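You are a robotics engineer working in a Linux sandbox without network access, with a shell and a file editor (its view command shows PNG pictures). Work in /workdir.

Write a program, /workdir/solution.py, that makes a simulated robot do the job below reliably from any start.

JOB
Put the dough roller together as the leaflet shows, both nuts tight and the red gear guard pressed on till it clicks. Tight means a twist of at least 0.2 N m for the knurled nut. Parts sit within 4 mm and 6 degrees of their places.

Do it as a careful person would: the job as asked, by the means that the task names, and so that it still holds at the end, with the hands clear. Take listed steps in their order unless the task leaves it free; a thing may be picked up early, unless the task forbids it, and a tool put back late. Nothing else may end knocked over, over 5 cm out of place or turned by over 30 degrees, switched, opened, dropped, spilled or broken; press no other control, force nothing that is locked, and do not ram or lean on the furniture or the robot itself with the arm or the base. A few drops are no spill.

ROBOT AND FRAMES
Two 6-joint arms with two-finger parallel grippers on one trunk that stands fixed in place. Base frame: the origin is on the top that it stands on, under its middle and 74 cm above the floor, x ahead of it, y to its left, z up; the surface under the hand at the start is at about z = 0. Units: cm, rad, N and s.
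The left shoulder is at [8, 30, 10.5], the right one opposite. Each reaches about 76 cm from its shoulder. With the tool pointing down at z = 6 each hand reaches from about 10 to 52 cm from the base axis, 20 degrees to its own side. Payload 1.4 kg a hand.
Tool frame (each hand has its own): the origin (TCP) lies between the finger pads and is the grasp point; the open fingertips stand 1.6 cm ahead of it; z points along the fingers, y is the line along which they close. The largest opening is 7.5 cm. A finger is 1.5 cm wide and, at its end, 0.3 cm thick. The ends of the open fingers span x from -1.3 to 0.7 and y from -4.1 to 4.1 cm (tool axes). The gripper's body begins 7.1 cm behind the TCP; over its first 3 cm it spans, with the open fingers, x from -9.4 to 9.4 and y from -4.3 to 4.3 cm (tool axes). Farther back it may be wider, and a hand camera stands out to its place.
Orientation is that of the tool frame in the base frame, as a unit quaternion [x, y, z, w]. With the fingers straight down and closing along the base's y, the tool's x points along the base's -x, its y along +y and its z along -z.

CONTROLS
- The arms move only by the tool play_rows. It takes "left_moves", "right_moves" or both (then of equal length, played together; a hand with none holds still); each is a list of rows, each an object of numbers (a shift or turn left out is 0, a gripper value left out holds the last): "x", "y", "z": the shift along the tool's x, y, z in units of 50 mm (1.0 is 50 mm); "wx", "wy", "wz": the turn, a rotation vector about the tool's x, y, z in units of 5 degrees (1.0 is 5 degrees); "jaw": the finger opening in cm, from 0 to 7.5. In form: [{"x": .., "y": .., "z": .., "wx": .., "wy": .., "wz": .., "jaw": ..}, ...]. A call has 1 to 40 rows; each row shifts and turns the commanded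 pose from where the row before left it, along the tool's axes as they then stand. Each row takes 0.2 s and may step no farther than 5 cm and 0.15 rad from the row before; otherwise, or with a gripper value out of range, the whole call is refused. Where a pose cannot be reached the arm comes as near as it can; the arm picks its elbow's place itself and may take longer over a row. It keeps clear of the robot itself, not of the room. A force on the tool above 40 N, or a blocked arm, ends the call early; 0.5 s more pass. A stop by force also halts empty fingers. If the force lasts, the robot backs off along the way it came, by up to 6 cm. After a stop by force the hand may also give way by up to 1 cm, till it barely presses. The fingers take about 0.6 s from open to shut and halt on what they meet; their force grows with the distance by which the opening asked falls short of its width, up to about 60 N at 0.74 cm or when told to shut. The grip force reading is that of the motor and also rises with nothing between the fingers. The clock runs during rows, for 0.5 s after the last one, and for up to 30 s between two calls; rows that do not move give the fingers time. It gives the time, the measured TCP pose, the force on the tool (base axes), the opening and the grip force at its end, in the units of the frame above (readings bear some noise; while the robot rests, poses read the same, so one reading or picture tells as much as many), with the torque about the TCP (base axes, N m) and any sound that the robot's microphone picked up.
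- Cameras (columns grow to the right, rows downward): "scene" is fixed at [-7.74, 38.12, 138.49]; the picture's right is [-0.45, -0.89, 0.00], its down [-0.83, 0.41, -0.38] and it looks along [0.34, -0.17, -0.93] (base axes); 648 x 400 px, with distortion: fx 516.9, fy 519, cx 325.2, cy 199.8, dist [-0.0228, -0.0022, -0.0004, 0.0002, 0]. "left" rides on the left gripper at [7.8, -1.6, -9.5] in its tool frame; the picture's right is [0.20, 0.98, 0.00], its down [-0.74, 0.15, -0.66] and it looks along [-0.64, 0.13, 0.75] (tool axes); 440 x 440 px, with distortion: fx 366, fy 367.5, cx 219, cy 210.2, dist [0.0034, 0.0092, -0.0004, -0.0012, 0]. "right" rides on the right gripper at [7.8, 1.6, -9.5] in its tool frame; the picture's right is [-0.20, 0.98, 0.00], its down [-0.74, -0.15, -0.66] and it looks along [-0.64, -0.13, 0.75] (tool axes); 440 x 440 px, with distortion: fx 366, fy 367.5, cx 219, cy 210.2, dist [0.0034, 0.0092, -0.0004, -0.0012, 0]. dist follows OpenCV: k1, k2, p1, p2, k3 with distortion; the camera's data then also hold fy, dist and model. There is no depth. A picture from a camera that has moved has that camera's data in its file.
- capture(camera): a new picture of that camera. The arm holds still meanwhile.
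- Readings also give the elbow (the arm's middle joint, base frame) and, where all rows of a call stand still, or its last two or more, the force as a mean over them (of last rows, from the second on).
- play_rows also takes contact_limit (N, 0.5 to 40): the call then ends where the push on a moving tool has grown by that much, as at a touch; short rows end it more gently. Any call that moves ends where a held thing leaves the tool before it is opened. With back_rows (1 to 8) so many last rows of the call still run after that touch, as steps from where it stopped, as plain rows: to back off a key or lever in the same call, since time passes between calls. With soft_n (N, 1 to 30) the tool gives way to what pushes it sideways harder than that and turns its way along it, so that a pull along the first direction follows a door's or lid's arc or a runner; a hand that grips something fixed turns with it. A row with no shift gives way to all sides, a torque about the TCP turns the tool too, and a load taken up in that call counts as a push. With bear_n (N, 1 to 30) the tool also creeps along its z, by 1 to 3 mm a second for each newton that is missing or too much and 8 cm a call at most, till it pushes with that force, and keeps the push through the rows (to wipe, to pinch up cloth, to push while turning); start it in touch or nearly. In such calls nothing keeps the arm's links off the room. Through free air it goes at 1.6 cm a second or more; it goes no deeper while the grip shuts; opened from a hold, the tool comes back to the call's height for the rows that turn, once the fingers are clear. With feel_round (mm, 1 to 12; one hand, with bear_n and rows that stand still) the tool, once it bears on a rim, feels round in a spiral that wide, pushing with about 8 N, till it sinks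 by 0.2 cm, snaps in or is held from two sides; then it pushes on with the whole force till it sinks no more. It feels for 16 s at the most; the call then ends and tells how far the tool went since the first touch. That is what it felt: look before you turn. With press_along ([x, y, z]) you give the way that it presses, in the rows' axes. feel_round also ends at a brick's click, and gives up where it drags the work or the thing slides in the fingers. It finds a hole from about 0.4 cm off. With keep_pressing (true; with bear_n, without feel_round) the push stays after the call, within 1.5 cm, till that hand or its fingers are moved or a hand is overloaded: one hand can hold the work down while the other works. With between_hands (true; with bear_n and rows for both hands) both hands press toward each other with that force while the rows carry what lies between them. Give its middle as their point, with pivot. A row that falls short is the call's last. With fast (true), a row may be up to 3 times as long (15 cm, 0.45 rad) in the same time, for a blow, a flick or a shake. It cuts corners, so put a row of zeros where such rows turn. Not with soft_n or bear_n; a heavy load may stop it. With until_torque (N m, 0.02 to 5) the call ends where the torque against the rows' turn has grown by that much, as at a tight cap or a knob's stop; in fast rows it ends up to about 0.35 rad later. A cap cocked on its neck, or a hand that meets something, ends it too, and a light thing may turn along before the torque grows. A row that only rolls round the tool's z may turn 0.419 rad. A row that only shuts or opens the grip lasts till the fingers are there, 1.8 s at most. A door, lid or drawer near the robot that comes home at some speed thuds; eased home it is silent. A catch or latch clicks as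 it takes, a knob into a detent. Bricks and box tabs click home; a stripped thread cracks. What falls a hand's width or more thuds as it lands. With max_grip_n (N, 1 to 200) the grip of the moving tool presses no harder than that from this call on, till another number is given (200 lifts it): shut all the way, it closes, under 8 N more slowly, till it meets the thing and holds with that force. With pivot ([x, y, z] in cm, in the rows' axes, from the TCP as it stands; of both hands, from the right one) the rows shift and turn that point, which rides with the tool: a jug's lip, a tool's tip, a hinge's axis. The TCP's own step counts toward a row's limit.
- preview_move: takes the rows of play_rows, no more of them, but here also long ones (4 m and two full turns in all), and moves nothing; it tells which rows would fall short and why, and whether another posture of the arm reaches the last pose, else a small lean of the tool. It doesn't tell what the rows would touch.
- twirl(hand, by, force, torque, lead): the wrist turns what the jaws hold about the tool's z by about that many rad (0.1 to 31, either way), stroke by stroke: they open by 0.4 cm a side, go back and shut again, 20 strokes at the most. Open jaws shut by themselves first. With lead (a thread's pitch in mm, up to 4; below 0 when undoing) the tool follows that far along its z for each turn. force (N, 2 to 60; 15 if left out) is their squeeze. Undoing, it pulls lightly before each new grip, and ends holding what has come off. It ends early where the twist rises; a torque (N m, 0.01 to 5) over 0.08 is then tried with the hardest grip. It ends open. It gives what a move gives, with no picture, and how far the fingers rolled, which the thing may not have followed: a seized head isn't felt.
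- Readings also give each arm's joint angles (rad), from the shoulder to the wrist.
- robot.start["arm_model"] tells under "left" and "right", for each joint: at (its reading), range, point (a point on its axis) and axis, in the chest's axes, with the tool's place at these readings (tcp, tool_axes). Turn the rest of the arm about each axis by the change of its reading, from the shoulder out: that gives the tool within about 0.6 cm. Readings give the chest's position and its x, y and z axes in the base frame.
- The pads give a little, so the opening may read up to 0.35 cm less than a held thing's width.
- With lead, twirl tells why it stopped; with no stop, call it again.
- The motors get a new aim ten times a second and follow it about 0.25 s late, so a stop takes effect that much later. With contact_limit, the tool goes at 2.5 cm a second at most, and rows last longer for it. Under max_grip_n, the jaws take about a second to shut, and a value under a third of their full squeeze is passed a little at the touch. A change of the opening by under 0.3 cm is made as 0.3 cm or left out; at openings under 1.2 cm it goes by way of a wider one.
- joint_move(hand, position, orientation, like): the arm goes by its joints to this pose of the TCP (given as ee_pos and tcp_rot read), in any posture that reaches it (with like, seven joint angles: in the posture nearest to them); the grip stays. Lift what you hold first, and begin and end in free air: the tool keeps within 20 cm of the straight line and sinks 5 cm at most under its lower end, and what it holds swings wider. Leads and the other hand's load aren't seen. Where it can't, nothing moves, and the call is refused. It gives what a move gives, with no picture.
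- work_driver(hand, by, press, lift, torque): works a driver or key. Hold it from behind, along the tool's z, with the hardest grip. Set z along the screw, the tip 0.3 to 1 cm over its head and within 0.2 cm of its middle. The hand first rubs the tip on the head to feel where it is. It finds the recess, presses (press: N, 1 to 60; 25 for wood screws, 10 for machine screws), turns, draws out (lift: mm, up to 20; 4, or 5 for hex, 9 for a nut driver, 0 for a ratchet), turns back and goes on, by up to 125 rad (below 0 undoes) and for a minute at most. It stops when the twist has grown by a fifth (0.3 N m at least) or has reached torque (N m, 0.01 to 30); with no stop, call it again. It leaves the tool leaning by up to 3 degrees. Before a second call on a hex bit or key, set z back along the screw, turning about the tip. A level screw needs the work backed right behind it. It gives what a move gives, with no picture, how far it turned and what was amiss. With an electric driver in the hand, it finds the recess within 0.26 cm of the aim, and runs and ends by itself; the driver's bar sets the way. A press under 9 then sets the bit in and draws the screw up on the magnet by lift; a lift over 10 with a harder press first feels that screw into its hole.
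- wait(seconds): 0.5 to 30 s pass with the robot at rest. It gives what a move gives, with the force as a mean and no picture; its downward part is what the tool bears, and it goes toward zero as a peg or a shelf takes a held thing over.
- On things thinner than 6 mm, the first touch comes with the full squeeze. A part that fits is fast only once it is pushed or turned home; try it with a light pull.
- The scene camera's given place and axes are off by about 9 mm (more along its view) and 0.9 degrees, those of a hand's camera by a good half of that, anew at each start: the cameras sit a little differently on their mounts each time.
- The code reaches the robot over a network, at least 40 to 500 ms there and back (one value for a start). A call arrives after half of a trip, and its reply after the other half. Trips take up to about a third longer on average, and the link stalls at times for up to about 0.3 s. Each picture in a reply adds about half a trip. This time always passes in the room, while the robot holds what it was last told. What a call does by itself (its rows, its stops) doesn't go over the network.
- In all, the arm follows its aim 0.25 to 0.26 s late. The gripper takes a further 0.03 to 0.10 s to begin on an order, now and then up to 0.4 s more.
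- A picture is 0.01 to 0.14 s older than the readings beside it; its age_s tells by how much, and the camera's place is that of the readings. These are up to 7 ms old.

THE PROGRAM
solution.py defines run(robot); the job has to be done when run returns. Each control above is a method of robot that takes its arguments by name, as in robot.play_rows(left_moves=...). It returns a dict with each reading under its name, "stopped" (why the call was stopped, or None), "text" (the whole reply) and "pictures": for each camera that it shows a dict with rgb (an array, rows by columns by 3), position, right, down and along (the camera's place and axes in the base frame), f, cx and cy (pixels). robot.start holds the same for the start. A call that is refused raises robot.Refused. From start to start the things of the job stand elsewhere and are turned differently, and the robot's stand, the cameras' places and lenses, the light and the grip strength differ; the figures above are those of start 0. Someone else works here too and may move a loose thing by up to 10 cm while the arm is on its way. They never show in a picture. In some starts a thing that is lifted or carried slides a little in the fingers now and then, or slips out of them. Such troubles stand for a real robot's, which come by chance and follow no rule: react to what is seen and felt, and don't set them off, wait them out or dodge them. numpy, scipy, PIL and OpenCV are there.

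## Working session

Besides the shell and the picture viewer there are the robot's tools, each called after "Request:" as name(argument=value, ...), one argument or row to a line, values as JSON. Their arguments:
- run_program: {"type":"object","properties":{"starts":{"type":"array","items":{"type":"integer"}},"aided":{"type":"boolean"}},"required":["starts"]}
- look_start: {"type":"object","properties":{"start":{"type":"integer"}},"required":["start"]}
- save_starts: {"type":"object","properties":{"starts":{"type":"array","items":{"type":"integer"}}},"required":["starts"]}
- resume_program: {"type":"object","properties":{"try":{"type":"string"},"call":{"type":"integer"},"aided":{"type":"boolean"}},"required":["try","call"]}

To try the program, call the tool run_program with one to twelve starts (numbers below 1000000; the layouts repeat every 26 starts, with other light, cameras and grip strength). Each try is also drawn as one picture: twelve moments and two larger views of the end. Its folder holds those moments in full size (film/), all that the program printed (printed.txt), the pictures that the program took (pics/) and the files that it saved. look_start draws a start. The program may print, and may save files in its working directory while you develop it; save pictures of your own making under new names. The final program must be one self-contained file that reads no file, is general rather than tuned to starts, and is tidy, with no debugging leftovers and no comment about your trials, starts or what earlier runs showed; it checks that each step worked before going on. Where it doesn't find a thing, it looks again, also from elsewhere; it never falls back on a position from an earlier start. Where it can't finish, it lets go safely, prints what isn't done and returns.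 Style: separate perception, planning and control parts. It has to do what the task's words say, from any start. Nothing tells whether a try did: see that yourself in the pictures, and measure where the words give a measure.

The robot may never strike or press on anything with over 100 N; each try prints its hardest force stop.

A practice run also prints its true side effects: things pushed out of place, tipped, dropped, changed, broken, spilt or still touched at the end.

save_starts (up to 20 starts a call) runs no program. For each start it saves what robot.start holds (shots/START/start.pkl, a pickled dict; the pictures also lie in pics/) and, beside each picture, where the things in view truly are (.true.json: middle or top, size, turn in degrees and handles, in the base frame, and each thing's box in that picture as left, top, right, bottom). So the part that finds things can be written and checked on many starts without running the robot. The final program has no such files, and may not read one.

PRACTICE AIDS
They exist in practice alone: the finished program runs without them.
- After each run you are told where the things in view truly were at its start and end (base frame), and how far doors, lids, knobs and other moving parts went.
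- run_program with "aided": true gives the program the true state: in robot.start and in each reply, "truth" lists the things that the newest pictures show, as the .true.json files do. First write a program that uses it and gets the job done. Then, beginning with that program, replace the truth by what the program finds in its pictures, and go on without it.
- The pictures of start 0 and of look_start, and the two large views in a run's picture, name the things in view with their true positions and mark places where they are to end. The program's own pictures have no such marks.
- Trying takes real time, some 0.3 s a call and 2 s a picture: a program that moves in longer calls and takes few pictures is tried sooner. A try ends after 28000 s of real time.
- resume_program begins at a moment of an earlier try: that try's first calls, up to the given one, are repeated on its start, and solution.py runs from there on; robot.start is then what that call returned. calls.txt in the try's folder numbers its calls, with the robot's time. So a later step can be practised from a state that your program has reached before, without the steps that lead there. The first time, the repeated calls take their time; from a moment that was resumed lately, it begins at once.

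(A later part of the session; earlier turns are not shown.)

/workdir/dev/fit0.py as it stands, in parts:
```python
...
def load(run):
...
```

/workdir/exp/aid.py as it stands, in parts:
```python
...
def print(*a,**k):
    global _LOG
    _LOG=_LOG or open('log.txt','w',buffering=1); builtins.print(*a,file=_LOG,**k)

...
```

```bash
cd /workdir && cat src/j_arms.py src/k_job.py exp/aid.py exp/e14.py exp/e17.py dev/lib.py
```

```text
# ======================================================================================
# Control
# ======================================================================================

def row_for(step):
    return dict(zip(('x', 'y', 'z', 'wx', 'wy', 'wz'), map(float, np.r_[step[:3] / 5, step[3:] / (5 * DEG)])))


def rows_between(A, B):
    shift, turn = distance(A, B)
    poses = [blend(A, B, t) for t in np.linspace(0, 1, int(max(shift / 4.8, turn / 0.145)) + 2)]
    return [row_for(step_to(a, b)) for a, b in zip(poses, poses[1:])]


def paced(count):
    """Shares of a way of `count` full steps, with shorter steps at both ends."""
    rows = int(np.ceil(count)) + 3
    steps = np.minimum(np.minimum(np.arange(1, rows + 1), np.arange(rows, 0, -1)), 3.0)
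    return np.cumsum(steps) / steps.sum()


class Arms:
    """Moves the arms. Every move starts from the measured pose, so an error left by one is made good by the next."""

    def __init__(self, robot, world):
        self.robot, self.world, self.read, self.asked = robot, world, {}, {}
        self.take(robot.start)

    def take(self, reply):
        self.reply = reply
        for side in SIDES:
            self.world.openings[side] = reply[side + '_opening']
            self.note(side, pose(reply[side + '_ee_pos'], Rotation.from_quat(reply[side + '_tcp_rot']).as_matrix()))
        return reply

    def note(self, side, read):
        self.read[side], self.world.postures[side] = read, posture_for(side, read)
        self.world.refresh()

    def call(self, control, **arguments):
        try:
            return self.take(getattr(self.robot, control)(**arguments))
        except self.robot.Refused as refusal:
            raise Setback('%s was refused: %s' % (control, refusal))

    def play(self, side, poses, jaw=None, pressing=False, **options):
        """Takes the tool through poses, given as they are to read. Returns why it stopped early, if it did.
        After `pressing`, the next move starts from the last pose asked, which the tool may not have reached."""
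        start = self.asked.pop(side, self.read[side])
        rows = [row for a, b in zip([start] + poses, poses) for row in rows_between(a, b)]
        if jaw is not None:
            rows[0]['jaw'] = float(jaw)
        for k in range(0, len(rows), 40):
            stopped = self.call('play_rows', **{side + '_moves': rows[k:k + 40]}, **options)['stopped']
            if stopped:
                return stopped
        if pressing:
            self.asked[side] = poses[-1]
        return None

    def follow(self, side, postures, jaw=None):
        """Goes along straight lines in joint space."""
        poses = []
        for a, b in zip([self.world.postures[side], *postures], postures):
            tools = tool_at(side, np.linspace(a, b, 9))
            shift, turn = 8 * np.max([distance(*pair) for pair in zip(tools, tools[1:])], 0)
            poses += list(tool_at(side, a + paced(max(shift / 3.5, turn / 0.13))[:, None] * (b - a)))
        return self.play(side, poses, jaw)

    def reading_for(self, side, T):
        posture = self.world.calibration.posture(side, T)
        if leeway(posture) < -0.04:
            raise Setback('the %s arm does not reach' % side)
        return tool_at(side, posture)

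    def glide(self, side, T, pace=1.5, jaw=None, **options):
        """Goes to a true pose in a straight line, by `pace` cm a row at most."""
        start, goal = self.read[side], self.reading_for(side, T)
        shift, turn = distance(start, goal)
        count = int(max(shift / pace, turn / 0.07)) + 1
        return self.play(side, [blend(start, goal, (k + 1) / count) for k in range(count)], jaw, **options)

    def through(self, side, poses, **options):
        return self.play(side, [self.reading_for(side, T) for T in poses], **options)

    def feel_to(self, side, T, limit, pace=0.5):
        """Glides until something stops the tool. The joints' friction can feign a touch, so it tries again while it gets on."""
        for attempt in range(5):
            before = self.world.tool(side)
            if not self.glide(side, T, pace, contact_limit=limit):
                return True
            if attempt and distance(before, self.world.tool(side))[0] < 0.2:
                break
        return False

    def tap(self, side, T, depth, stir=0.0):
        """Shakes the joints' friction off just above the pose T, then sinks below it by `depth`. With `stir` it goes on
        in a spiral that wide, so that a part that has landed beside its hole finds it."""
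        fading, share = np.linspace(0.9, 0, 10), np.linspace(0, 1, 21 if stir else 1)[1:]
        shifts = [(0, 0, 0.3)] * 2 + [(0.55 * f * np.cos(14 * f), 0.55 * f * np.sin(14 * f), 0.3) for f in fading]
        shifts += [(0, 0, z) for z in np.linspace(0.3, -depth, 8)[1:]]
        shifts += [(stir * min(1, 2 * s, 6 - 6 * s) * np.cos(18 * s), stir * min(1, 2 * s, 6 - 6 * s) * np.sin(18 * s), -depth) for s in share]
        top = self.reading_for(side, T)
        return self.play(side, [shifted(top, shift) for shift in shifts], pressing=True)

    def bear(self, side, force, seconds):
        """Pushes straight down with a force."""
        self.play(side, [self.asked.get(side, self.read[side])] * int(5 * seconds), bear_n=force,
                  press_along=[float(v) for v in -self.read[side][2, :3]])

    def set_jaw(self, side, opening, **options):
        self.call('play_rows', **{side + '_moves': [{'jaw': float(opening)}, {}]}, **options)
        return self.world.openings[side]


# ======================================================================================
# The job
# ======================================================================================

SEATED = 0.25
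NUT_SQUEEZE, NUT_TWIST = 40, 0.33


class Job:
    def __init__(self, robot):
        self.world = World()
        self.arms = Arms(robot, self.world)
        self.sight = Sight(robot, self.world, self.arms)

    def travel(self, side, goal, jaw=None):
        if goal is None:
            raise Setback('the %s arm does not reach' % side)
        for _ in range(3):
            path = find_path(self.world, side, goal, max(self.world.openings[side], jaw or 0))
            stopped = self.arms.follow(side, path, jaw)
            if stopped:
                raise Setback('the %s arm was stopped: %s' % (side, stopped))
            if travel_between(self.world.postures[side], goal) < 1.5:
                return
        raise Setback('the %s arm fell short' % side)

    def travel_to(self, side, T, jaw=None):
        self.travel(side, eased(self.world, side, T), jaw)

    def park(self, side, outward=55 * DEG):
        goal = parking(self.world, side, outward)
        if travel_between(self.world.postures[side], goal) > 3:
            self.travel(side, goal)

    def calibrate(self, side):
        """Looks at the frame from a few places, to learn how the arm's readings are off."""
        world, used = self.world, []
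        for _ in range(7):
            if world.calibration.count(side) >= 3:
                return
            for ranges in ((22, 32), (30, 50), (45, 75)):
                postures = viewpoints(world, side, self.sight.mounts[side], world.frame.middle, ranges, 8)
                postures = [q for q in postures if all(travel_between(q, other) > 14 for other in used)]
                if postures:
                    used.append(postures[0])
                    self.travel(side, postures[0])
                    self.sight.frame_in(self.sight.look(side))
                    break

    def take_over(self, side):
        self.park(other_side(side))
        self.calibrate(side)

    def pick(self, thing, hop):
        world, side, grip = self.world, hop.side, hop.grip
        thing.pose = hop.start
        opening = opened(grip.width, EASY_GAP)
        for height, reach in ((7, 40), (APPROACH, 0)):
            self.travel_to(side, backed_off(thing.pose @ grip.pose, height), opening)
            if self.sight.thing_in(self.sight.look(side), thing, reach) < 0.4:
                raise Setback('the %s is not where it was' % thing.kind.name)
        T = thing.pose @ grip.pose
        self.arms.glide(side, backed_off(T, APPROACH - 0.3))
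        self.arms.feel_to(side, T, 12)
        if abs(self.arms.set_jaw(side, 0) - grip.width + 0.1) > 0.35:
            raise Setback('missed the %s' % thing.kind.name)
        world.holds[side] = Hold(thing, inv(world.tool(side)) @ thing.pose, grip.width)
        world.holds[side].pose[1, 3] = inv(grip.pose)[1, 3]
        self.arms.glide(side, shifted(world.tool(side), UP * (APPROACH - 0.3)))
        self.sight.held_in(self.sight.look(side))

    def let_go(self, side, retreat):
        hold = self.world.holds[side]
        self.arms.set_jaw(side, opened(hold.width, TIGHT_GAP))
        self.world.holds[side] = None
        self.arms.glide(side, backed_off(self.world.tool(side), retreat))

    def put_down(self, hop):
        world, side = self.world, hop.side
        T = hop.goal @ inv(world.holds[side].pose)
        self.travel_to(side, shifted(T, UP * APPROACH))
        self.sight.held_in(self.sight.look(side))
        T = hop.goal @ inv(world.holds[side].pose)
        self.arms.glide(side, shifted(T, UP * 0.8))
        self.arms.feel_to(side, shifted(T, UP * -0.5), 6, 0.25)
        self.let_go(side, APPROACH)

    def misplacement(self, side, place):
        """Looks at the held part and the frame. Returns the part's pose in the frame's axes and the tool's pose that puts it at `place`."""
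        picture = self.sight.look(side)
        self.sight.held_in(picture)
        frame, hold = self.sight.frame_in(picture), self.world.holds[side]
        frame = self.world.frame.pose if frame is None else frame
        return inv(frame) @ hold.thing.pose, frame @ place @ inv(hold.pose)

    def line_up(self, side, place, tolerance=0.3):
        for _ in range(4):
            now, T = self.misplacement(side, place)
            if np.linalg.norm((now - place)[:2, 3]) < tolerance and distance(now, place)[1] < 1.2 * DEG:
                break
            self.arms.glide(side, T)
        return T

    def sink(self, side, seat, height):
        """Lowers the held part from `height` above its seat into it. Friction leaves the hand off its aim by the same
        amount whenever it comes the same way, so the miss of one try is made good in the next."""
        world, hold = self.world, self.world.holds[side]
        aim = self.line_up(side, shifted(seat, UP * height))
        for attempt in range(16):
            self.arms.tap(side, aim, min(1.3, height + 0.5), 0.6 * (attempt % 3 == 2))
            now, T = self.misplacement(side, seat)
            if SEATED < (now - seat)[2, 3] < height - 0.7:
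                self.arms.feel_to(side, shifted(T, -UP * 0.5), 8, 0.4)
                now, T = self.misplacement(side, seat)
            left = (now - seat)[2, 3]
            if left < SEATED:
                return
            if left < height - 0.7:
                height = left + 0.4
                aim = shifted(T, UP * height)
            elif attempt % 3 != 2:
                here, there = hold.thing.pose, T @ hold.pose
                aim = flat_pose(*there[:2, 3], yaw_of(there @ inv(here))) @ shifted(aim, here[:3, 3] * [-1, -1, 0])
        raise Setback('the %s does not go in' % hold.thing.kind.name)

    def start_nut(self, side, seat, height):
        """Sets the held nut on its stud's smooth tip and gives it its first turn."""
        world, nut = self.world, self.world.holds[side].thing
        self.sink(side, shifted(seat, UP * NUT_PILOT), height - NUT_PILOT)
        tools, fine = circling(world, side, nut, shifted(world.tool(side), -UP * 0.4), (world.frame.pose @ seat)[:3, 3])
        fine[0] = True
        self.arms.through(side, tools[:np.r_[fine, False].argmin()])

    def seated_at(self, side, step):
        """Looks at a part that has been put on the frame. Returns its pose in the axes of its seat."""
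        world, thing = self.world, self.world.seated[step]
        picture = self.sight.look(side)
        frame = self.sight.frame_in(picture)
        seat = (world.frame.pose if frame is None else frame) @ step.seat
        thing.pose = shifted(seat, UP * world.slack.get(step, 0))
        if self.sight.thing_in(picture, thing) < 0.4:
            raise Setback('the %s is not to be seen on the frame' % thing.kind.name)
        return inv(seat) @ thing.pose

    def tighten(self, side, step):
        """Turns a nut down, stroke by stroke, until it has reached its seat and its twist stops a stroke at once."""
        world, opening = self.world, opened(NUT_WIDTH, TIGHT_GAP + 0.2)
        nut = world.seated[step]
        stroke = longest_stroke(world, side, nut)
        if len(stroke) < 8:
            raise Setback('no room to turn the nut')
        self.travel_to(side, backed_off(pose(nut.pose[:3, 3]) @ stroke[0], 2.2), opening)
        for _ in range(10 * 60 // len(stroke)):
            self.arms.glide(side, pose(nut.pose[:3, 3]) @ stroke[0])
            world.slack[step] = np.clip(self.seated_at(side, step)[2, 3], 0, NUT_PILOT + 0.2)
            world.refresh()
            tools = pose(nut.pose[:3, 3]) @ stroke
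            if abs(self.arms.set_jaw(side, 0, max_grip_n=NUT_SQUEEZE) - NUT_WIDTH) > 0.35:
                raise Setback('missed the nut on its stud')
            stopped = self.arms.through(side, tools[1:], until_torque=NUT_TWIST)
            reached = np.argmin([distance(T, world.tool(side))[1] for T in tools])
            self.arms.set_jaw(side, opening, max_grip_n=200)
            if stopped and reached < 5 and world.slack[step] < 0.3:
                del world.slack[step]
                self.arms.glide(side, backed_off(world.tool(side)))
                return
            self.arms.through(side, tools[reached::-1])
        raise Setback('the nut does not get tight')


# ---------------- dev only ----------------
import pickle, time, traceback, os, builtins
_LOG=None
def print(*a,**k):
    global _LOG
    _LOG=_LOG or open('log.txt','w',buffering=1); builtins.print(*a,file=_LOG,**k)

np.set_printoptions(precision=2, suppress=True, linewidth=220)
NAMES={'short bearing':SHORT_BEARING,'tall bearing':TALL_BEARING,'bearing cap':CAP,'plain roll':PLAIN_ROLL,'handwheel roll':WHEEL_ROLL,'feed plate':PLATE,'knurled nut':NUT,'gear guard':GUARD,'roller frame':FRAME,'roll rest':ROLL_REST,'plate rest':PLATE_REST,'rolling pin':ROLLING_PIN}
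def thing_of(t):
    k=NAMES[t['name']]; T=flat_pose(*t['centre'][:2],t['yaw']*DEG,t['centre'][2])
    off={FRAME:(-1.25,0,-6.9),PLAIN_ROLL:(-.85,0,0),WHEEL_ROLL:(1.4,0,0)}.get(k,(0,0,-t['size'][2]/2))
    return Thing(k,T@pose(off))
class Spy:
    def __init__(s,robot): s.r=robot; s.start=robot.start; s.Refused=robot.Refused; s.n=0; s.log=[('start',{},robot.start)]; s.truth=robot.start.get('truth'); s.loud=False
    def __getattr__(s,name):
        def f(**k):
            s.n+=1; r=getattr(s.r,name)(**k); s.log.append((name,k,r))
            if r.get('truth') and r.get('pictures'): s.truth=r['truth']
            extra={a:v for a,v in r.items() if not a.startswith(('left_','right_','chest','truth','pict','text','time','stopped','taken','stops')) and 'allow' not in a}
            if name!='capture' and (r['stopped'] or extra or s.loud or name!='play_rows' or len(k)>1):
                h='left' if 'left_moves' in k or k.get('hand')=='left' else 'right'
                print(f'  #{s.n} {name}',{a:v for a,v in k.items() if 'moves' not in a},'STOP:'+str(r['stopped']).replace('the force on the tool changed by as much as was asked','touch').split('; the commanded')[0][:150] if r['stopped'] else '',r[h+'_ee_pos'],'F',r[h+'_contact_force'],'M',r[h+'_wrist_torque'],'o',r[h+'_opening'],extra or '')
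            return r
        return f
def brief(T): return np.r_[T[:3,3],np.degrees(rotvec(T[:3,:3]))]
def spy_on(cls,name,show):
    old=getattr(cls,name)
    def new(self,*a,**k):
        out=old(self,*a,**k); show(self,out,*a); return out
    setattr(cls,name,new)
DRAWN=[]
def overlay(pic,items):
    im=cv2.resize((255*(pic.rgb[...,::-1]/255.)**0.8).astype(np.uint8),None,fx=2,fy=2,interpolation=cv2.INTER_CUBIC)
    for f,T in items:
        i=f.in_view(T)
        if not len(i): continue
        uv,n=f.layout(T,i); d,w=f.offsets(uv,n,1.0)
        for (u,v),ww in zip((uv+.5)*2-.5,w): cv2.circle(im,(int(u*16),int(v*16)),12,(0,255,0) if ww>.4 else (0,0,255),-1,cv2.LINE_AA,4)
    return im
def aided_survey(job):
    spy=job.sight.robot; th=list(spy.start['truth'])
    for t in spy.capture(camera='scene')['truth']:
        if not any(u['name']==t['name'] and u['centre']==t['centre'] for u in th): th.append(t)
    w=job.world; w.things=[thing_of(t) for t in th if t['name'] in NAMES]; w.frame=w.loose(FRAME)[0]; job.true_frame=w.frame.pose.copy()
    w.table=np.array([(x,y) for x in range(14,56,2) for y in range(-56,57,2)],float)
def aided_refresh(job):
    w=job.world; G=w.frame.pose@inv(job.true_frame); seen=[thing_of(t) for t in job.sight.robot.capture(camera='scene')['truth'] if t['name'] in NAMES]
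    for t in seen:
        if t.kind is FRAME or t.pose[2,3]>4.0 and t.kind not in (PLAIN_ROLL,WHEEL_ROLL): continue
        L=w.loose(t.kind)
        if L:
            o=min(L,key=lambda o:np.linalg.norm(o.pose[:2,3]-(G@t.pose)[:2,3]))
            if np.linalg.norm(o.pose[:2,3]-(G@t.pose)[:2,3])<12: o.pose=G@t.pose
def true_in_frame(job,kind):
    T=job.sight.robot.truth; F=[thing_of(t).pose for t in T if t['name']=='roller frame']; F=F[0] if F else job.true_frame
    return [(np.round((inv(F)@np.r_[t['centre'],1])[:3],1).tolist(),round(wrapped(t['yaw']*DEG-yaw_of(F))/DEG),t['tilt']) for t in T if NAMES.get(t['name']) is kind and np.linalg.norm(t['centre'][:2]-F[:2,3])<14]
spy_on(Sight,'held_in',lambda s,out,p: print(f'  #{s.robot.n} held {out:.2f}',brief(s.world.holds[p.side].pose)))
spy_on(Sight,'thing_in',lambda s,out,p,t,*a: print(f'  #{s.robot.n} thing {t.kind.name} {out:.2f}',brief(t.pose)))
def show_mis(job,out,side,place):
    print(f'  #{job.sight.robot.n} off',np.r_[out[0][:3,3]-place[:3,3],np.degrees(rotvec(out[0][:3,:3]@place[:3,:3].T))],'frame',brief(job.world.frame.pose)[[0,1,5]])
spy_on(Job,'misplacement',show_mis)

def fetch(job,st):
    w=job.world; spy=job.sight.robot
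    for attempt in range(5):
        try:
            job.park('left'); job.park('right'); aided_refresh(job)
            c,hop,th=min(((*GripPlanner(w,th,st).plan(),th) for th in w.loose(st.kind)),key=lambda x:x[0])
            side=hop.side; print('==',st.kind.name,side,round(c,1),hop.final,brief(hop.grip.pose),'#',spy.n)
            if w.calibration.count(side)<3: job.take_over(side); continue
            job.pick(th,hop)
            if not hop.final: job.put_down(hop); continue
            seat=inv(w.frame.pose)@hop.goal
            job.travel_to(side,w.frame.pose@shifted(seat,st.way[0]+UP*0.3)@inv(w.holds[side].pose))
            return side,th,seat
        except Setback as e:
            print('setback',e); w.holds[side]=None; job.arms.set_jaw(side,5)

STEPS=leaflet_steps(); FLAT=[s for g in STEPS for s in g]; KINDS=list(NAMES.values())+[LEAFLET]
def save(job):
    w=job.world; S=job.sight; n=S.robot.n
    pickle.dump(dict(n=n,cal=vars(w.calibration),things=[(KINDS.index(t.kind),t.pose,t.exact) for t in w.things],seated={FLAT.index(s):w.things.index(t) for s,t in w.seated.items()},table=w.table,
        holds={h:(w.things.index(o.thing),o.pose,o.width) for h,o in w.holds.items() if o},given=S.given,mounts=S.mounts,shots={h:[vars(f) for f in v] for h,v in S.finger_shots.items()},true_frame=getattr(job,'true_frame',None),read=dict(job.arms.read)),open(f'state_{n}.pkl','wb')); print('SAVED',n)
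def restore(spy):
    import glob
    job=Job.__new__(Job); w=job.world=World(); job.arms=Arms(spy,w)
    C=[pickle.load(open(f,'rb')) for f in glob.glob('/workdir/runs/'+open('/workdir/resume.txt').read().strip()+'*/state_*.pkl')]
    d=min(C,key=lambda d:sum(distance(d['read'][h],job.arms.read[h])[0] for h in SIDES)); spy.n=d['n']
    vars(w.calibration).update(d['cal']); w.things=[Thing(KINDS[k],T,e) for k,T,e in d['things']]; w.frame=w.loose(FRAME)[0]; w.seated={FLAT[s]:w.things[t] for s,t in d['seated'].items()}; w.table=d['table']
    for h,(t,T,wd) in d['holds'].items(): w.holds[h]=Hold(w.things[t],T,wd)
    S=job.sight=Sight.__new__(Sight); S.robot,S.world,S.arms,S.given,S.mounts=spy,w,job.arms,d['given'],d['mounts']; S.finger_shots={h:[Fit(**f) for f in v] for h,v in d['shots'].items()}; job.true_frame=d['true_frame']; w.refresh()
    return job
def twist(job,side,st,torque,n=14):
    w=job.world; A=job.arms; T=w.tool(side); c=(w.frame.pose@st.seat)[:3,3]
    A.play(side,[A.reading_for(side,pose(c,rot_z(-2*DEG*k))@shifted(T,-c)) for k in range(1,n+1)],until_torque=torque); print('twisted',distance(T,w.tool(side))[1]/DEG, A.reply['left_grasp_force'])
def run(robot):
    spy=Spy(robot); job=restore(spy); w=job.world; A=job.arms
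    try:
        side='left'; st=FLAT[8]; nut=min(w.loose(NUT),key=lambda t:distance(t.pose,w.frame.pose@st.seat)[0]); w.seated[st]=nut
        A.set_jaw(side,3.5,max_grip_n=200); A.glide(side,backed_off(w.tool(side)))
        st=FLAT[9]; side,nut,seat=fetch(job,st)
        job.start_nut(side,seat,st.gate[2]); w.seated[st]=nut; w.slack[st]=NUT_PILOT; job.let_go(side,2.2)
        job.tighten(side,st); job.sight.look(side); print('TRUE',true_in_frame(job,NUT)); save(job)
        st=FLAT[10]; side,th,seat=fetch(job,st); save(job); spy.loud=True
        job.line_up(side,shifted(seat,st.way[0])); T=job.line_up(side,shifted(seat,st.gate)); save(job)
        A.tap(side,T,1.3); now,T=job.misplacement(side,seat); print('  TRUE',true_in_frame(job,GUARD))
        for f in (8,16,26):
            A.bear(side,f,2.4); r=A.reply; job.misplacement(side,seat); print('  TRUE',true_in_frame(job,GUARD))
            if r.get('heard'): break
        w.seated[st]=th; job.let_go(side,APPROACH+1); job.sight.look(side); print('  TRUE',true_in_frame(job,GUARD)); spy.loud=False; save(job)
        for st in FLAT[11:]:
            side,th,seat=fetch(job,st); save(job); job.sink(side,seat,st.gate[2])
            w.seated[st]=th; job.let_go(side,APPROACH); job.sight.look(side); print('  TRUE',true_in_frame(job,st.kind))
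        job.park('right'); save(job); side='left'; st=FLAT[8]; nut=w.seated[st]; T=pose(nut.pose[:3,3])@longest_stroke(w,side,nut)[0]
        job.travel_to(side,backed_off(T),3.7); A.glide(side,T); job.sight.look(side); print('TRUE',true_in_frame(job,NUT)); A.set_jaw(side,0)
        for tq in (.2,.3,.4,.6,.8,1.2,2.0): twist(job,side,st,tq); A.call('wait',seconds=.5); print(A.reply['left_wrist_torque']); job.sight.look(side); print('TRUE',true_in_frame(job,NUT))
    except Exception: print(traceback.format_exc())
def show_follow(A,out,side,postures,*a): print('   follow',side,len(postures),'goal',np.degrees(postures[-1]).round(1),'err',np.degrees(A.world.postures[side]-postures[-1]).round(1),'cart',brief(inv(tool_at(side,postures[-1]))@A.read[side]))
spy_on(Arms,'follow',show_follow)
def run(robot):
    spy=Spy(robot); job=Job(spy); w=job.world; A=job.arms
    try:
        aided_survey(job)
        st=FLAT[10]; side,th,seat=fetch(job,st); spy.loud=True
        job.line_up(side,shifted(seat,st.way[0])); T=job.line_up(side,shifted(seat,st.gate))
        A.tap(side,T,1.3); now,T=job.misplacement(side,seat); print('  TRUE',true_in_frame(job,GUARD))
        for f in (8,16,26):
            A.bear(side,f,2.4); r=A.reply; job.misplacement(side,seat); print('  TRUE',true_in_frame(job,GUARD))
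            if r.get('heard'): break
        w.seated[st]=th; job.let_go(side,APPROACH+1); job.sight.look(side); print('  TRUE',true_in_frame(job,GUARD)); spy.loud=False
        for st in FLAT[11:]:
            side,th,seat=fetch(job,st); job.sink(side,seat,st.gate[2])
            w.seated[st]=th; job.let_go(side,APPROACH); job.sight.look(side); print('  TRUE',true_in_frame(job,st.kind))
    except Exception: print(traceback.format_exc())
"""dev: loads the src modules as one namespace, plus log helpers"""
import glob,pickle,sys,json,time,os
os.environ.setdefault('OMP_NUM_THREADS','1'); os.environ.setdefault('OPENBLAS_NUM_THREADS','1')
import types,linecache
_src=''.join(open(f).read() for f in sorted(glob.glob('/workdir/src/*.py')))
open('/tmp/_all.py','w').write(_src)
exec(compile(_src,'/tmp/_all.py','exec'),globals())
sys.path.insert(0,'/workdir/dev')
from zoom import tile
np.set_printoptions(precision=3,suppress=True,linewidth=200)
def meas(r,h): return pose(r[h+'_ee_pos'],Rotation.from_quat(r[h+'_tcp_rot']).as_matrix())
def qread(r,h): return np.array(r[h+'_joint angles'])[[0,1,3,4,5,6]]
def loadlog(d):
    L=pickle.load(open(glob.glob(f'/workdir/runs/{d}*/log.pkl')[0],'rb')); out=[]; last=L[0][2]; prev=last
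    for k,(n,a,r) in enumerate(L):
        if 'left_ee_pos' in r: prev=last; last=r
        for h,s in (r.get('pictures') or {}).items():
            p=Picture(s); p.hand=h; p.read=last; p.prev=prev; p.truth=r.get('truth'); p.k=k; p.run=d; out.append(p)
    return out
def draw(pic,items,sc=2,boxx=None,every=1,base=None):
    im=cv2.resize((255*((pic.rgb if base is None else base)[...,::-1]/255.)**0.8).astype(np.uint8),None,fx=sc,fy=sc,interpolation=cv2.INTER_CUBIC)
    for it in items:
        sh,T=it[:2]; f=EdgeFitter(pic,sh,it[2] if len(it)>2 else ()); i=f.in_view(T)[::every]
        if not len(i): continue
        uv,n=f.layout(T,i); d,w=f.offsets(uv,n,1.0)
        for (u,v),ww in zip((uv+.5)*sc-.5,w): cv2.circle(im,(int(u*16),int(v*16)),12,(0,255,0) if ww>.4 else (0,0,255),-1,cv2.LINE_AA,4)
    if boxx is not None: x0,y0,x1,y1=[int(max(0,b)*sc) for b in boxx]; im=im[y0:y1,x0:x1]
    return im
def closeup(p,sh,T,size=300,items=None,pad=8):
    uv=p.pixels(apply(T,sh.corners)); c=(uv.min(0)+uv.max(0))/2; r=min(p.size.min()/2,np.ptp(uv,axis=0).max()/2+pad); c=np.clip(c,r,p.size-r)
    return draw(p,items if items is not None else [(sh,T)],size/(2*r),(c[0]-r,c[1]-r,c[0]+r,c[1]+r))[:size,:size]
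def bundle(make,par,free,views,blurs,psig=0.3):
    """views: [pic,T,T0,trust]"""
    p0=dict(par)
    for sig in blurs:
        sh=make(par); dP=np.stack([(make({**par,k:par[k]+1e-4},sh).points-sh.points)/1e-4 for k in free],-1)
        vis=[EdgeFitter(v[0],sh).in_view(v[1]) for v in views]
        for _ in range(2):
            m=len(free); A=np.eye(m)/psig**2; b=np.array([p0[k]-par[k] for k in free])/psig**2; back=[]
            for (p,T,T0,L),i in zip(views,vis):
                f=EdgeFitter(p,sh); uv,n=f.layout(T,i); d,w=f.offsets(uv,n,sig); J=f.jacobian(T,i,n); Jp=np.einsum('nk,nkm->nm',J[:,:3],dP[i]); W=w/sig**2/4
                H=J.T@(J*W[:,None])+L; C=J.T@(Jp*W[:,None]); g=J.T@(W*d)+L@step_to(T,T0); Hi=np.linalg.inv(H)
                A+=Jp.T@(Jp*W[:,None])-C.T@Hi@C; b+=Jp.T@(W*d)-C.T@Hi@g; back.append((Hi,C,g,w.mean()))
            x=np.linalg.solve(A,b)
            for k,v in zip(free,x): par[k]+=v
            for v,(Hi,C,g,_) in zip(views,back): v[1]=nudged(v[1],Hi@(g-C@x))
            sh=make(par,sh)
    sd=np.sqrt(np.diag(np.linalg.inv(A)))
    print(' '.join(f'{k}={par[k]:.3f}({s:.3f})' for k,s in zip(free,sd))); print('support',np.percentile([b[3] for b in back],[0,25,50,100]).round(2),len(back))
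    return par
def loadpic(f):
    from PIL import Image
    d=json.load(open(f[:-4]+'.json')); d=d.get('camera',d); d['rgb']=np.array(Image.open(f).convert('RGB')); return Picture(d)
def brief(T): return np.r_[T[:3,3],np.degrees(rotvec(T[:3,:3]))]
```

```bash
cd /workdir && ls runs/022_start0 runs/022_start0/pics | head -150 | tr '\n' ' '; echo; grep -n "==" runs/022_start0/log.txt; tail -75 runs/022_start0/log.txt | head -40 | cut -c1-220; cat dev/mont.py dev/zoom.py
```

```text
runs/022_start0: calls.txt film film.png log.txt pics printed.txt solution.py  runs/022_start0/pics: 000_left.json 000_left.png 000_right.json 000_right.png 000_scene.json 000_scene.png 001_scene.json 001_scene.png 005_scene.json 005_scene.png 007_left.json 007_left.png 010_left.json 010_left.png 012_left.json 012_left.png 015_scene.json 015_scene.png 017_left.json 017_left.png 019_left.json 019_left.png 025_left.json 025_left.png 028_left.json 028_left.png 035_scene.json 035_scene.png 037_left.json 037_left.png 040_left.json 040_left.png 046_left.json 046_left.png 049_left.json 049_left.png 051_left.json 051_left.png 052_left.json 052_left.png 054_left.json 054_left.png 057_left.json 057_left.png 059_left.json 059_left.png 062_left.json 062_left.png 065_left.json 065_left.png 068_scene.json 068_scene.png 072_left.json 072_left.png 074_left.json 074_left.png 080_left.json 080_left.png 083_left.json 083_left.png 085_left.json 085_left.png 088_left.json 088_left.png 090_left.json 090_left.png 093_left.json 093_left.png 096_left.json 096_left.png 099_scene.json 099_scene.png 101_right.json 101_right.png 104_right.json 104_right.png 106_right.json 106_right.png 110_scene.json 110_scene.png 118_scene.json 118_scene.png 123_right.json 123_right.png 125_right.json 125_right.png 130_right.json 130_right.png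 134_right.json 134_right.png 136_right.json 136_right.png 138_right.json 138_right.png 141_right.json 141_right.png 143_right.json 143_right.png 146_right.json 146_right.png 148_right.json 148_right.png 151_right.json 151_right.png 153_right.json 153_right.png 155_right.json 155_right.png 158_right.json 158_right.png 160_right.json 160_right.png 162_right.json 162_right.png 165_right.json 165_right.png 167_right.json 167_right.png 169_right.json 169_right.png 172_right.json 172_right.png 174_right.json 174_right.png 
3:== guard left 3.8 False [  0.07   0.    11.24 180.     0.     0.  ] # 4
8:== guard left 3.2 False [  0.07   0.    11.24 180.     0.     0.  ] # 12
19:== guard left 0.4 True [  0.33   0.    11.24   0.   180.     0.  ] # 29
53:== plate left 0.1 True [  -5.6     0.13    2.32  127.28 -127.28    0.  ] # 56
75:== plate right 3.3 True [  -5.6    -0.71    2.42 -110.4   110.4    29.58] # 81
81:== plate right 3.4 True [  -5.6    -0.71    2.42 -110.4   110.4    29.58] # 90
87:== plate right 3.4 True [  -5.6    -0.71    2.42 -110.4   110.4    29.58] # 96
  #72 off [-0.2  -0.29  1.39 -0.99 -0.03  0.09] frame [24.4  17.31  5.97]
  #74 held 0.70 [   0.25   -5.63    2.44  126.78 -126.57   -2.1 ]
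  #74 off [ 0.04  0.06  0.69 -0.1  -0.1  -0.06] frame [24.39 17.3   6.01]
  #75 play_rows {'contact_limit': 8}  [31.49, 9.57, 10.19] F [2.2, 0.6, 3.1] M [0.06, 0.15, -0.08] o 0.31 
  #76 held 0.68 [   0.23   -5.62    2.45  126.97 -126.77   -2.08]
  #76 off [-0.11 -0.02  0.2  -0.22  0.16 -0.26] frame [24.36 17.3   6.04]
  TRUE [([-0.1, -6.7, 8.3], 0, 0)]
   follow left 2 goal [-55.  -18.3  93.5  79.9  90.    0. ] err [-0.  -0.3  0.7 -0.7 -0.7 -0.5] cart [ 0.04 -0.18  0.2   0.73 -0.21  0.45]
== plate right 3.3 True [  -5.6    -0.71    2.42 -110.4   110.4    29.58] # 81
   follow right 1 goal [53.8  4.8 89.  56.2 64.8 44.3] err [-0.1 -0.2 -0.2  0.5  0.5 -0.2] cart [-0.08 -0.11 -0.21  0.4  -0.42 -0.12]
   follow right 1 goal [65.6 11.3 83.4 53.8 87.8 78.5] err [-0.1  0.2  0.  -0.3 -0.5  0.2] cart [ 0.09  0.08  0.12 -0.13  0.5   0.24]
   follow right 1 goal [59.6 21.5 70.7 62.3 78.4 47.9] err [ 0.3 -0.5  0.6 -0.8  0.8  0.4] cart [-0.04  0.12 -0.05 -0.06 -0.94 -0.06]
   follow right 1 goal [-55.  -18.3  93.5  79.9  90.    0. ] err [ 1.8  0.8 -1.4  0.1  0.7  1.1] cart [-0.57  0.6  -0.19 -0.12 -0.54 -0.53]
   follow right 1 goal [-55.  -18.3  93.5  79.9  90.    0. ] err [ 0.1 -0.2  0.2  0.5  0.4  0.2] cart [ 0.3  -0.07 -0.08  0.39  0.45  0.04]
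== plate right 3.4 True [  -5.6    -0.71    2.42 -110.4   110.4    29.58] # 90
   follow right 1 goal [23.6 60.7 21.9 68.  93.2  8.7] err [-0.1 -2.1  3.8 -1.8 -0.2 -0. ] cart [ 0.06 -0.02 -0.22 -0.23 -0.13  0.06]
   follow right 1 goal [23.6 60.7 21.9 68.  93.2  8.7] err [-0.   1.4 -3.2  1.6 -0.1 -0.1] cart [-0.19  0.02 -0.14 -0.13 -0.22 -0.09]
   follow right 1 goal [23.6 60.7 21.9 68.  93.2  8.7] err [-0.1  1.4 -2.1  1.  -0.2 -0.1] cart [ 0.12 -0.02  0.35 -0.09  0.37 -0.08]
setback the right arm fell short
   follow right 1 goal [-55.  -18.3  93.5  79.9  90.    0. ] err [-0.3 -0.3 -0.2  0.  -0.3  0. ] cart [-0.07 -0.02 -0.21 -0.2  -0.53  0.28]
== plate right 3.4 True [  -5.6    -0.71    2.42 -110.4   110.4    29.58] # 96
   follow right 1 goal [23.6 60.7 21.9 68.  93.2  8.7] err [ 0.3 -3.   5.5 -2.7 -0.2  0.6] cart [ 0.19  0.36 -0.31 -0.38 -0.14  0.35]
   follow right 1 goal [23.6 60.7 21.9 68.  93.2  8.7] err [ 0.   1.8 -3.7  1.6 -0.2 -0.1] cart [-0.24  0.09 -0.01 -0.23 -0.34 -0.06]
   follow right 1 goal [23.6 60.7 21.9 68.  93.2  8.7] err [ 0.  -0.3  2.2 -1.   0.  -0.2] cart [ 0.52 -0.04  0.63  0.17  0.89 -0.24]
  #100 thing plate 0.76 [ 59.74 -12.64  -0.02  -0.53  -0.59 -73.5 ]
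   follow right 1 goal [23.5 54.6 42.6 53.5 93.8  8.4] err [ 0.1  0.4 -1.   0.7  0.3  0.2] cart [-0.1   0.09 -0.12  0.19 -0.    0.07]
  #102 thing plate 0.76 [ 59.71 -12.57   0.05  -0.39  -0.67 -73.48]
  #104 play_rows {'contact_limit': 12}  [58.08, -7.87, 2.59] F [6.0, 3.8, 0.7] M [-0.06, 0.06, -0.01] o 2.22 
  #107 held 0.77 [   0.82   -5.6     2.39  110.76 -109.78  -29.93]
   follow right 3 goal [ 72.9  51.4  33.7  67.1  77.8 -18.6] err [-0.  -1.2  1.9 -0.7  0.2 -0.2] cart [ 0.19  0.02 -0.21  0.18  0.14 -0.18]
   follow right 1 goal [ 72.9  51.4  33.7  67.1  77.8 -18.6] err [-0.  -0.4  0.2 -0.1  0.3 -0.1] cart [-0.09 -0.08 -0.24  0.37 -0.19 -0.16]
  #110 held 0.72 [   1.01   -5.58    2.07  110.9  -109.02  -31.36]
  #110 off [ 0.14 -0.34  0.79 -0.66 -0.72 -0.59] frame [25.2  17.41  6.59]
  #112 held 0.71 [   1.14   -5.56    1.81  110.72 -108.5   -32.58]
  #112 off [ 0.04 -0.12  0.4  -0.51 -0.81 -0.52] frame [25.2  17.41  6.59]
  #114 held 0.76 [   1.28   -5.53    1.61  110.26 -108.1   -32.86]
  #114 off [ 0.11  0.01  2.04  0.86 -0.71  0.22] frame [25.2  17.41  6.59]
  #116 held 0.76 [   1.31   -5.52    1.57  110.08 -108.    -32.89]
  #116 off [ 0.02 -0.04  2.08  1.11 -0.68  0.12] frame [25.2  17.41  6.59]
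  #118 held 0.74 [   1.32   -5.51    1.54  109.97 -107.9   -32.94]
import sys,glob
from PIL import Image
# mont.py out cols scale files...
out,cols,sc=sys.argv[1],int(sys.argv[2]),float(sys.argv[3]); fs=sys.argv[4:]
ims=[Image.open(f).convert('RGB') for f in fs]
ims=[(i.rotate(180) if i.size==(440,440) else i) for i in ims]
ims=[i.resize((int(i.width*sc),int(i.height*sc)),Image.LANCZOS) for i in ims]
w=max(i.width for i in ims);h=max(i.height for i in ims)
W=Image.new('RGB',(w*cols,h*((len(ims)+cols-1)//cols)))
for k,i in enumerate(ims): W.paste(i,((k%cols)*w,(k//cols)*h))
W.save(out)
import sys,cv2,numpy as np
def zoom(f,box,sc,grid=20):
    im=cv2.imread(f); x0,y0,x1,y1=box
    c=cv2.resize(im[y0:y1,x0:x1],None,fx=sc,fy=sc,interpolation=cv2.INTER_CUBIC)
    c=(255*(c/255.)**0.75).astype(np.uint8)
    for x in range((x0//grid+1)*grid,x1,grid):
        X=int((x-x0+.5)*sc); cv2.line(c,(X,0),(X,6),(0,255,255)); cv2.putText(c,str(x),(X-12,18),0,0.4,(0,255,255))
    for y in range((y0//grid+1)*grid,y1,grid):
        Y=int((y-y0+.5)*sc); cv2.line(c,(0,Y),(6,Y),(0,255,255)); cv2.putText(c,str(y),(8,Y+4),0,0.4,(0,255,255))
    return c
def tile(ims,cols):
    h=max(i.shape[0] for i in ims); w=max(i.shape[1] for i in ims)
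    W=np.zeros((h*((len(ims)+cols-1)//cols),w*cols,3),np.uint8)
    for k,i in enumerate(ims): W[(k//cols)*h:(k//cols)*h+i.shape[0],(k%cols)*w:(k%cols)*w+i.shape[1]]=i
    return W
```

View /workdir/start0/pics/000_scene.png

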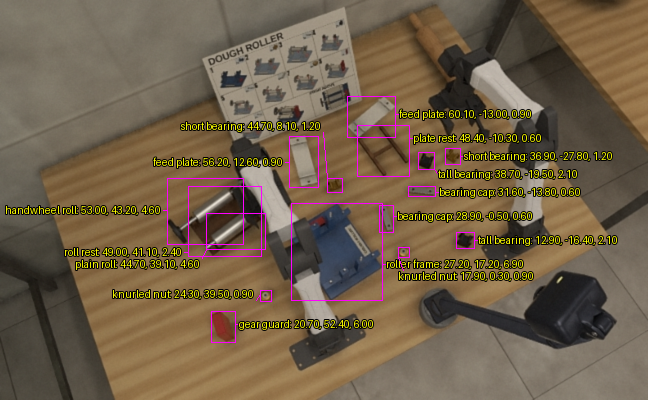

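```bash
cd /workdir && P=runs/022_start0/pics; python dev/mont.py /tmp/m.png 3 1.0 $P/130_right.png $P/134_right.png $P/136_right.png $P/138_right.png $P/141_right.png $P/174_right.png; python dev/mont.py /tmp/m2.png 2 1.0 $(ls runs/022_start0/film/* | tail -4); ls runs/022_start0/film
```

```text
00_0s.png
01_15s.png
02_29s.png
03_58s.png
04_78s.png
05_100s.png
06_123s.png
07_150s.png
08_171s.png
09_205s.png
10_246s.png
11_308s.png
```

View /tmp/m.png

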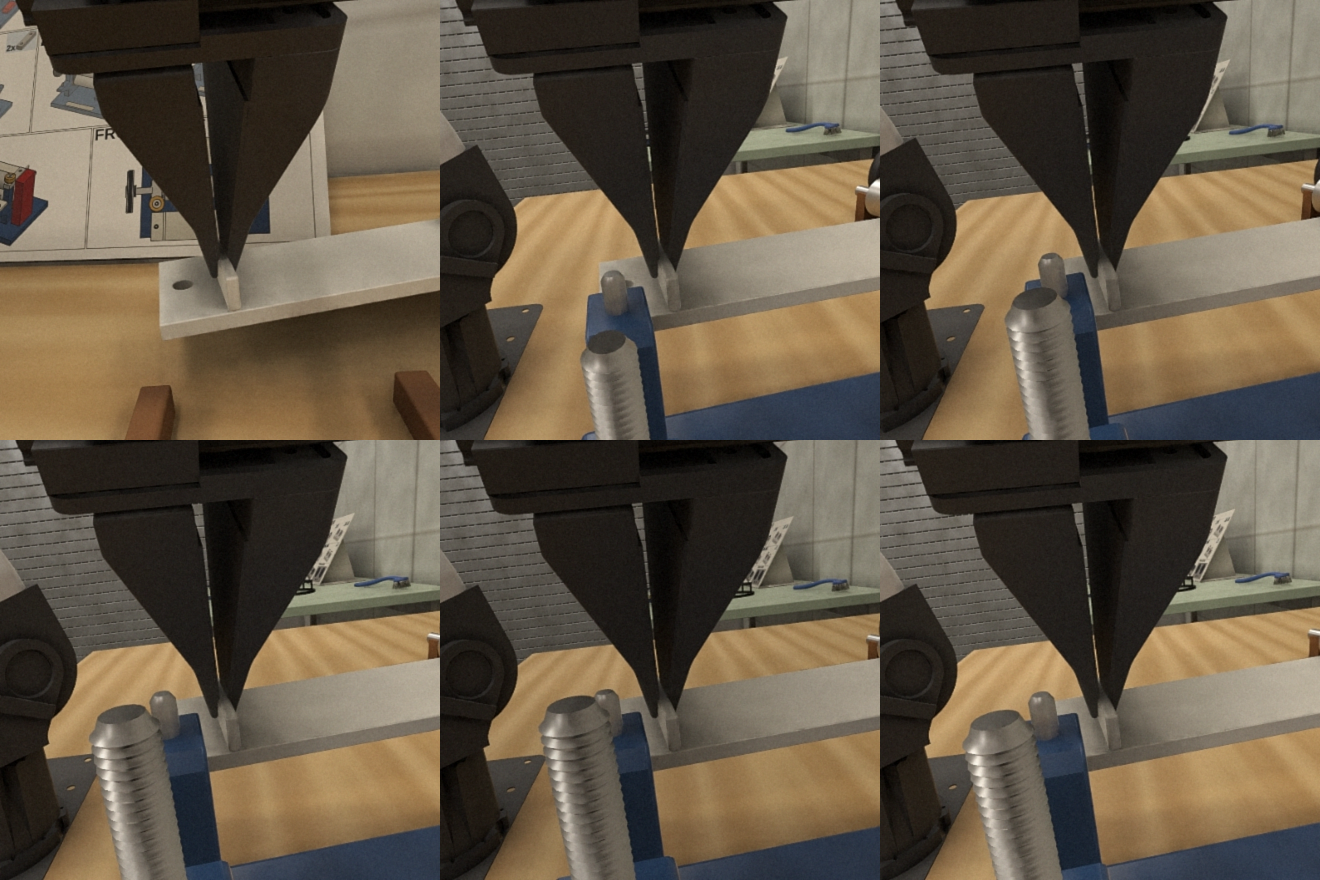

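View /tmp/m2.png

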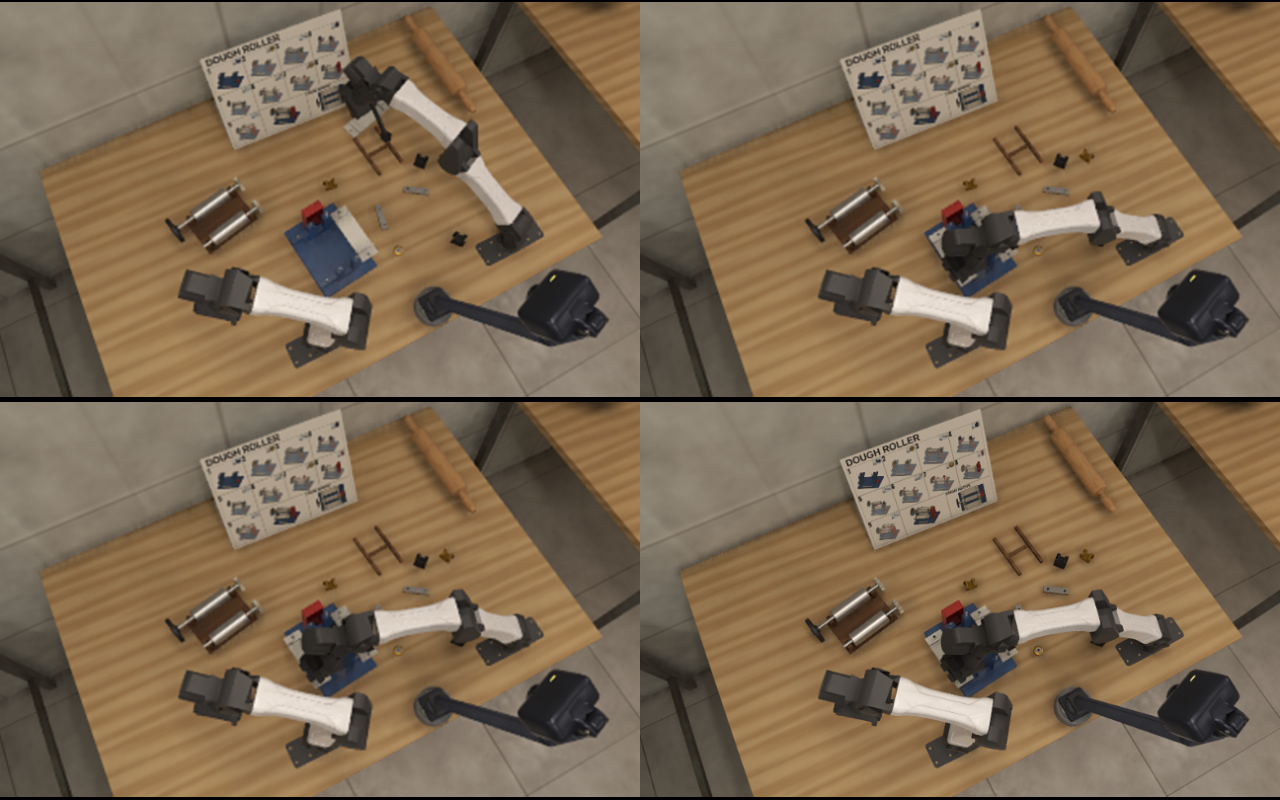

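```bash
cd /workdir
ls shots/3 shots/3/pics; python dev/mont.py /tmp/m.png 3 0.8 $(for s in 1 2 3 4 5 6 7 8 10 11 12 19; do ls shots/$s/pics/*scene.png; done); python -c "
import json;d=json.load(open('shots/3/pics/000_scene.true.json'));print(d if not isinstance(d,list) else d[:2])" | cut -c1-900
```

```text
shots/3:
pics
start.pkl

shots/3/pics:
000_left.json
000_left.png
000_left.true.json
000_right.json
000_right.png
000_right.true.json
000_scene.json
000_scene.png
000_scene.true.json
{'time_s': 0.0, 'things': [{'name': 'roller frame', 'centre': [29.1, 38.1, 6.9], 'size': [22.5, 17.6, 13.8], 'yaw': -89.0, 'tilt': 0, 'foot_top_z': [0.0, 13.8], 'box': [220, 189, 315, 266]}, {'name': 'short bearing', 'centre': [10.3, 45.5, 1.2], 'size': [2.4, 3.6, 2.4], 'yaw': -170.0, 'tilt': 0, 'foot_top_z': [0.0, 2.4], 'box': [230, 302, 248, 316]}, {'name': 'tall bearing', 'centre': [5.6, 15.6, 2.1], 'size': [2.4, 3.6, 4.2], 'yaw': -82.0, 'tilt': 0, 'foot_top_z': [0.0, 4.2], 'box': [360, 313, 374, 332]}, {'name': 'bearing cap', 'centre': [26.9, 1.5, 0.6], 'size': [1.8, 7.6, 1.2], 'yaw': 131.0, 'tilt': 0, 'foot_top_z': [0.0, 1.2], 'box': [405, 215, 432, 243]}, {'name': 'short bearing', 'centre': [11.3, 21.7, 1.2], 'size': [2.4, 3.6, 2.4], 'yaw': -155.0, 'tilt': 0, 'foot_top_z': [0.0, 2.4], 'box': [330, 290, 349, 307]}, {'name': 'tall bearing', 'centre': [11.0, -2.8, 2.1], 'size': [2.4, 
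```

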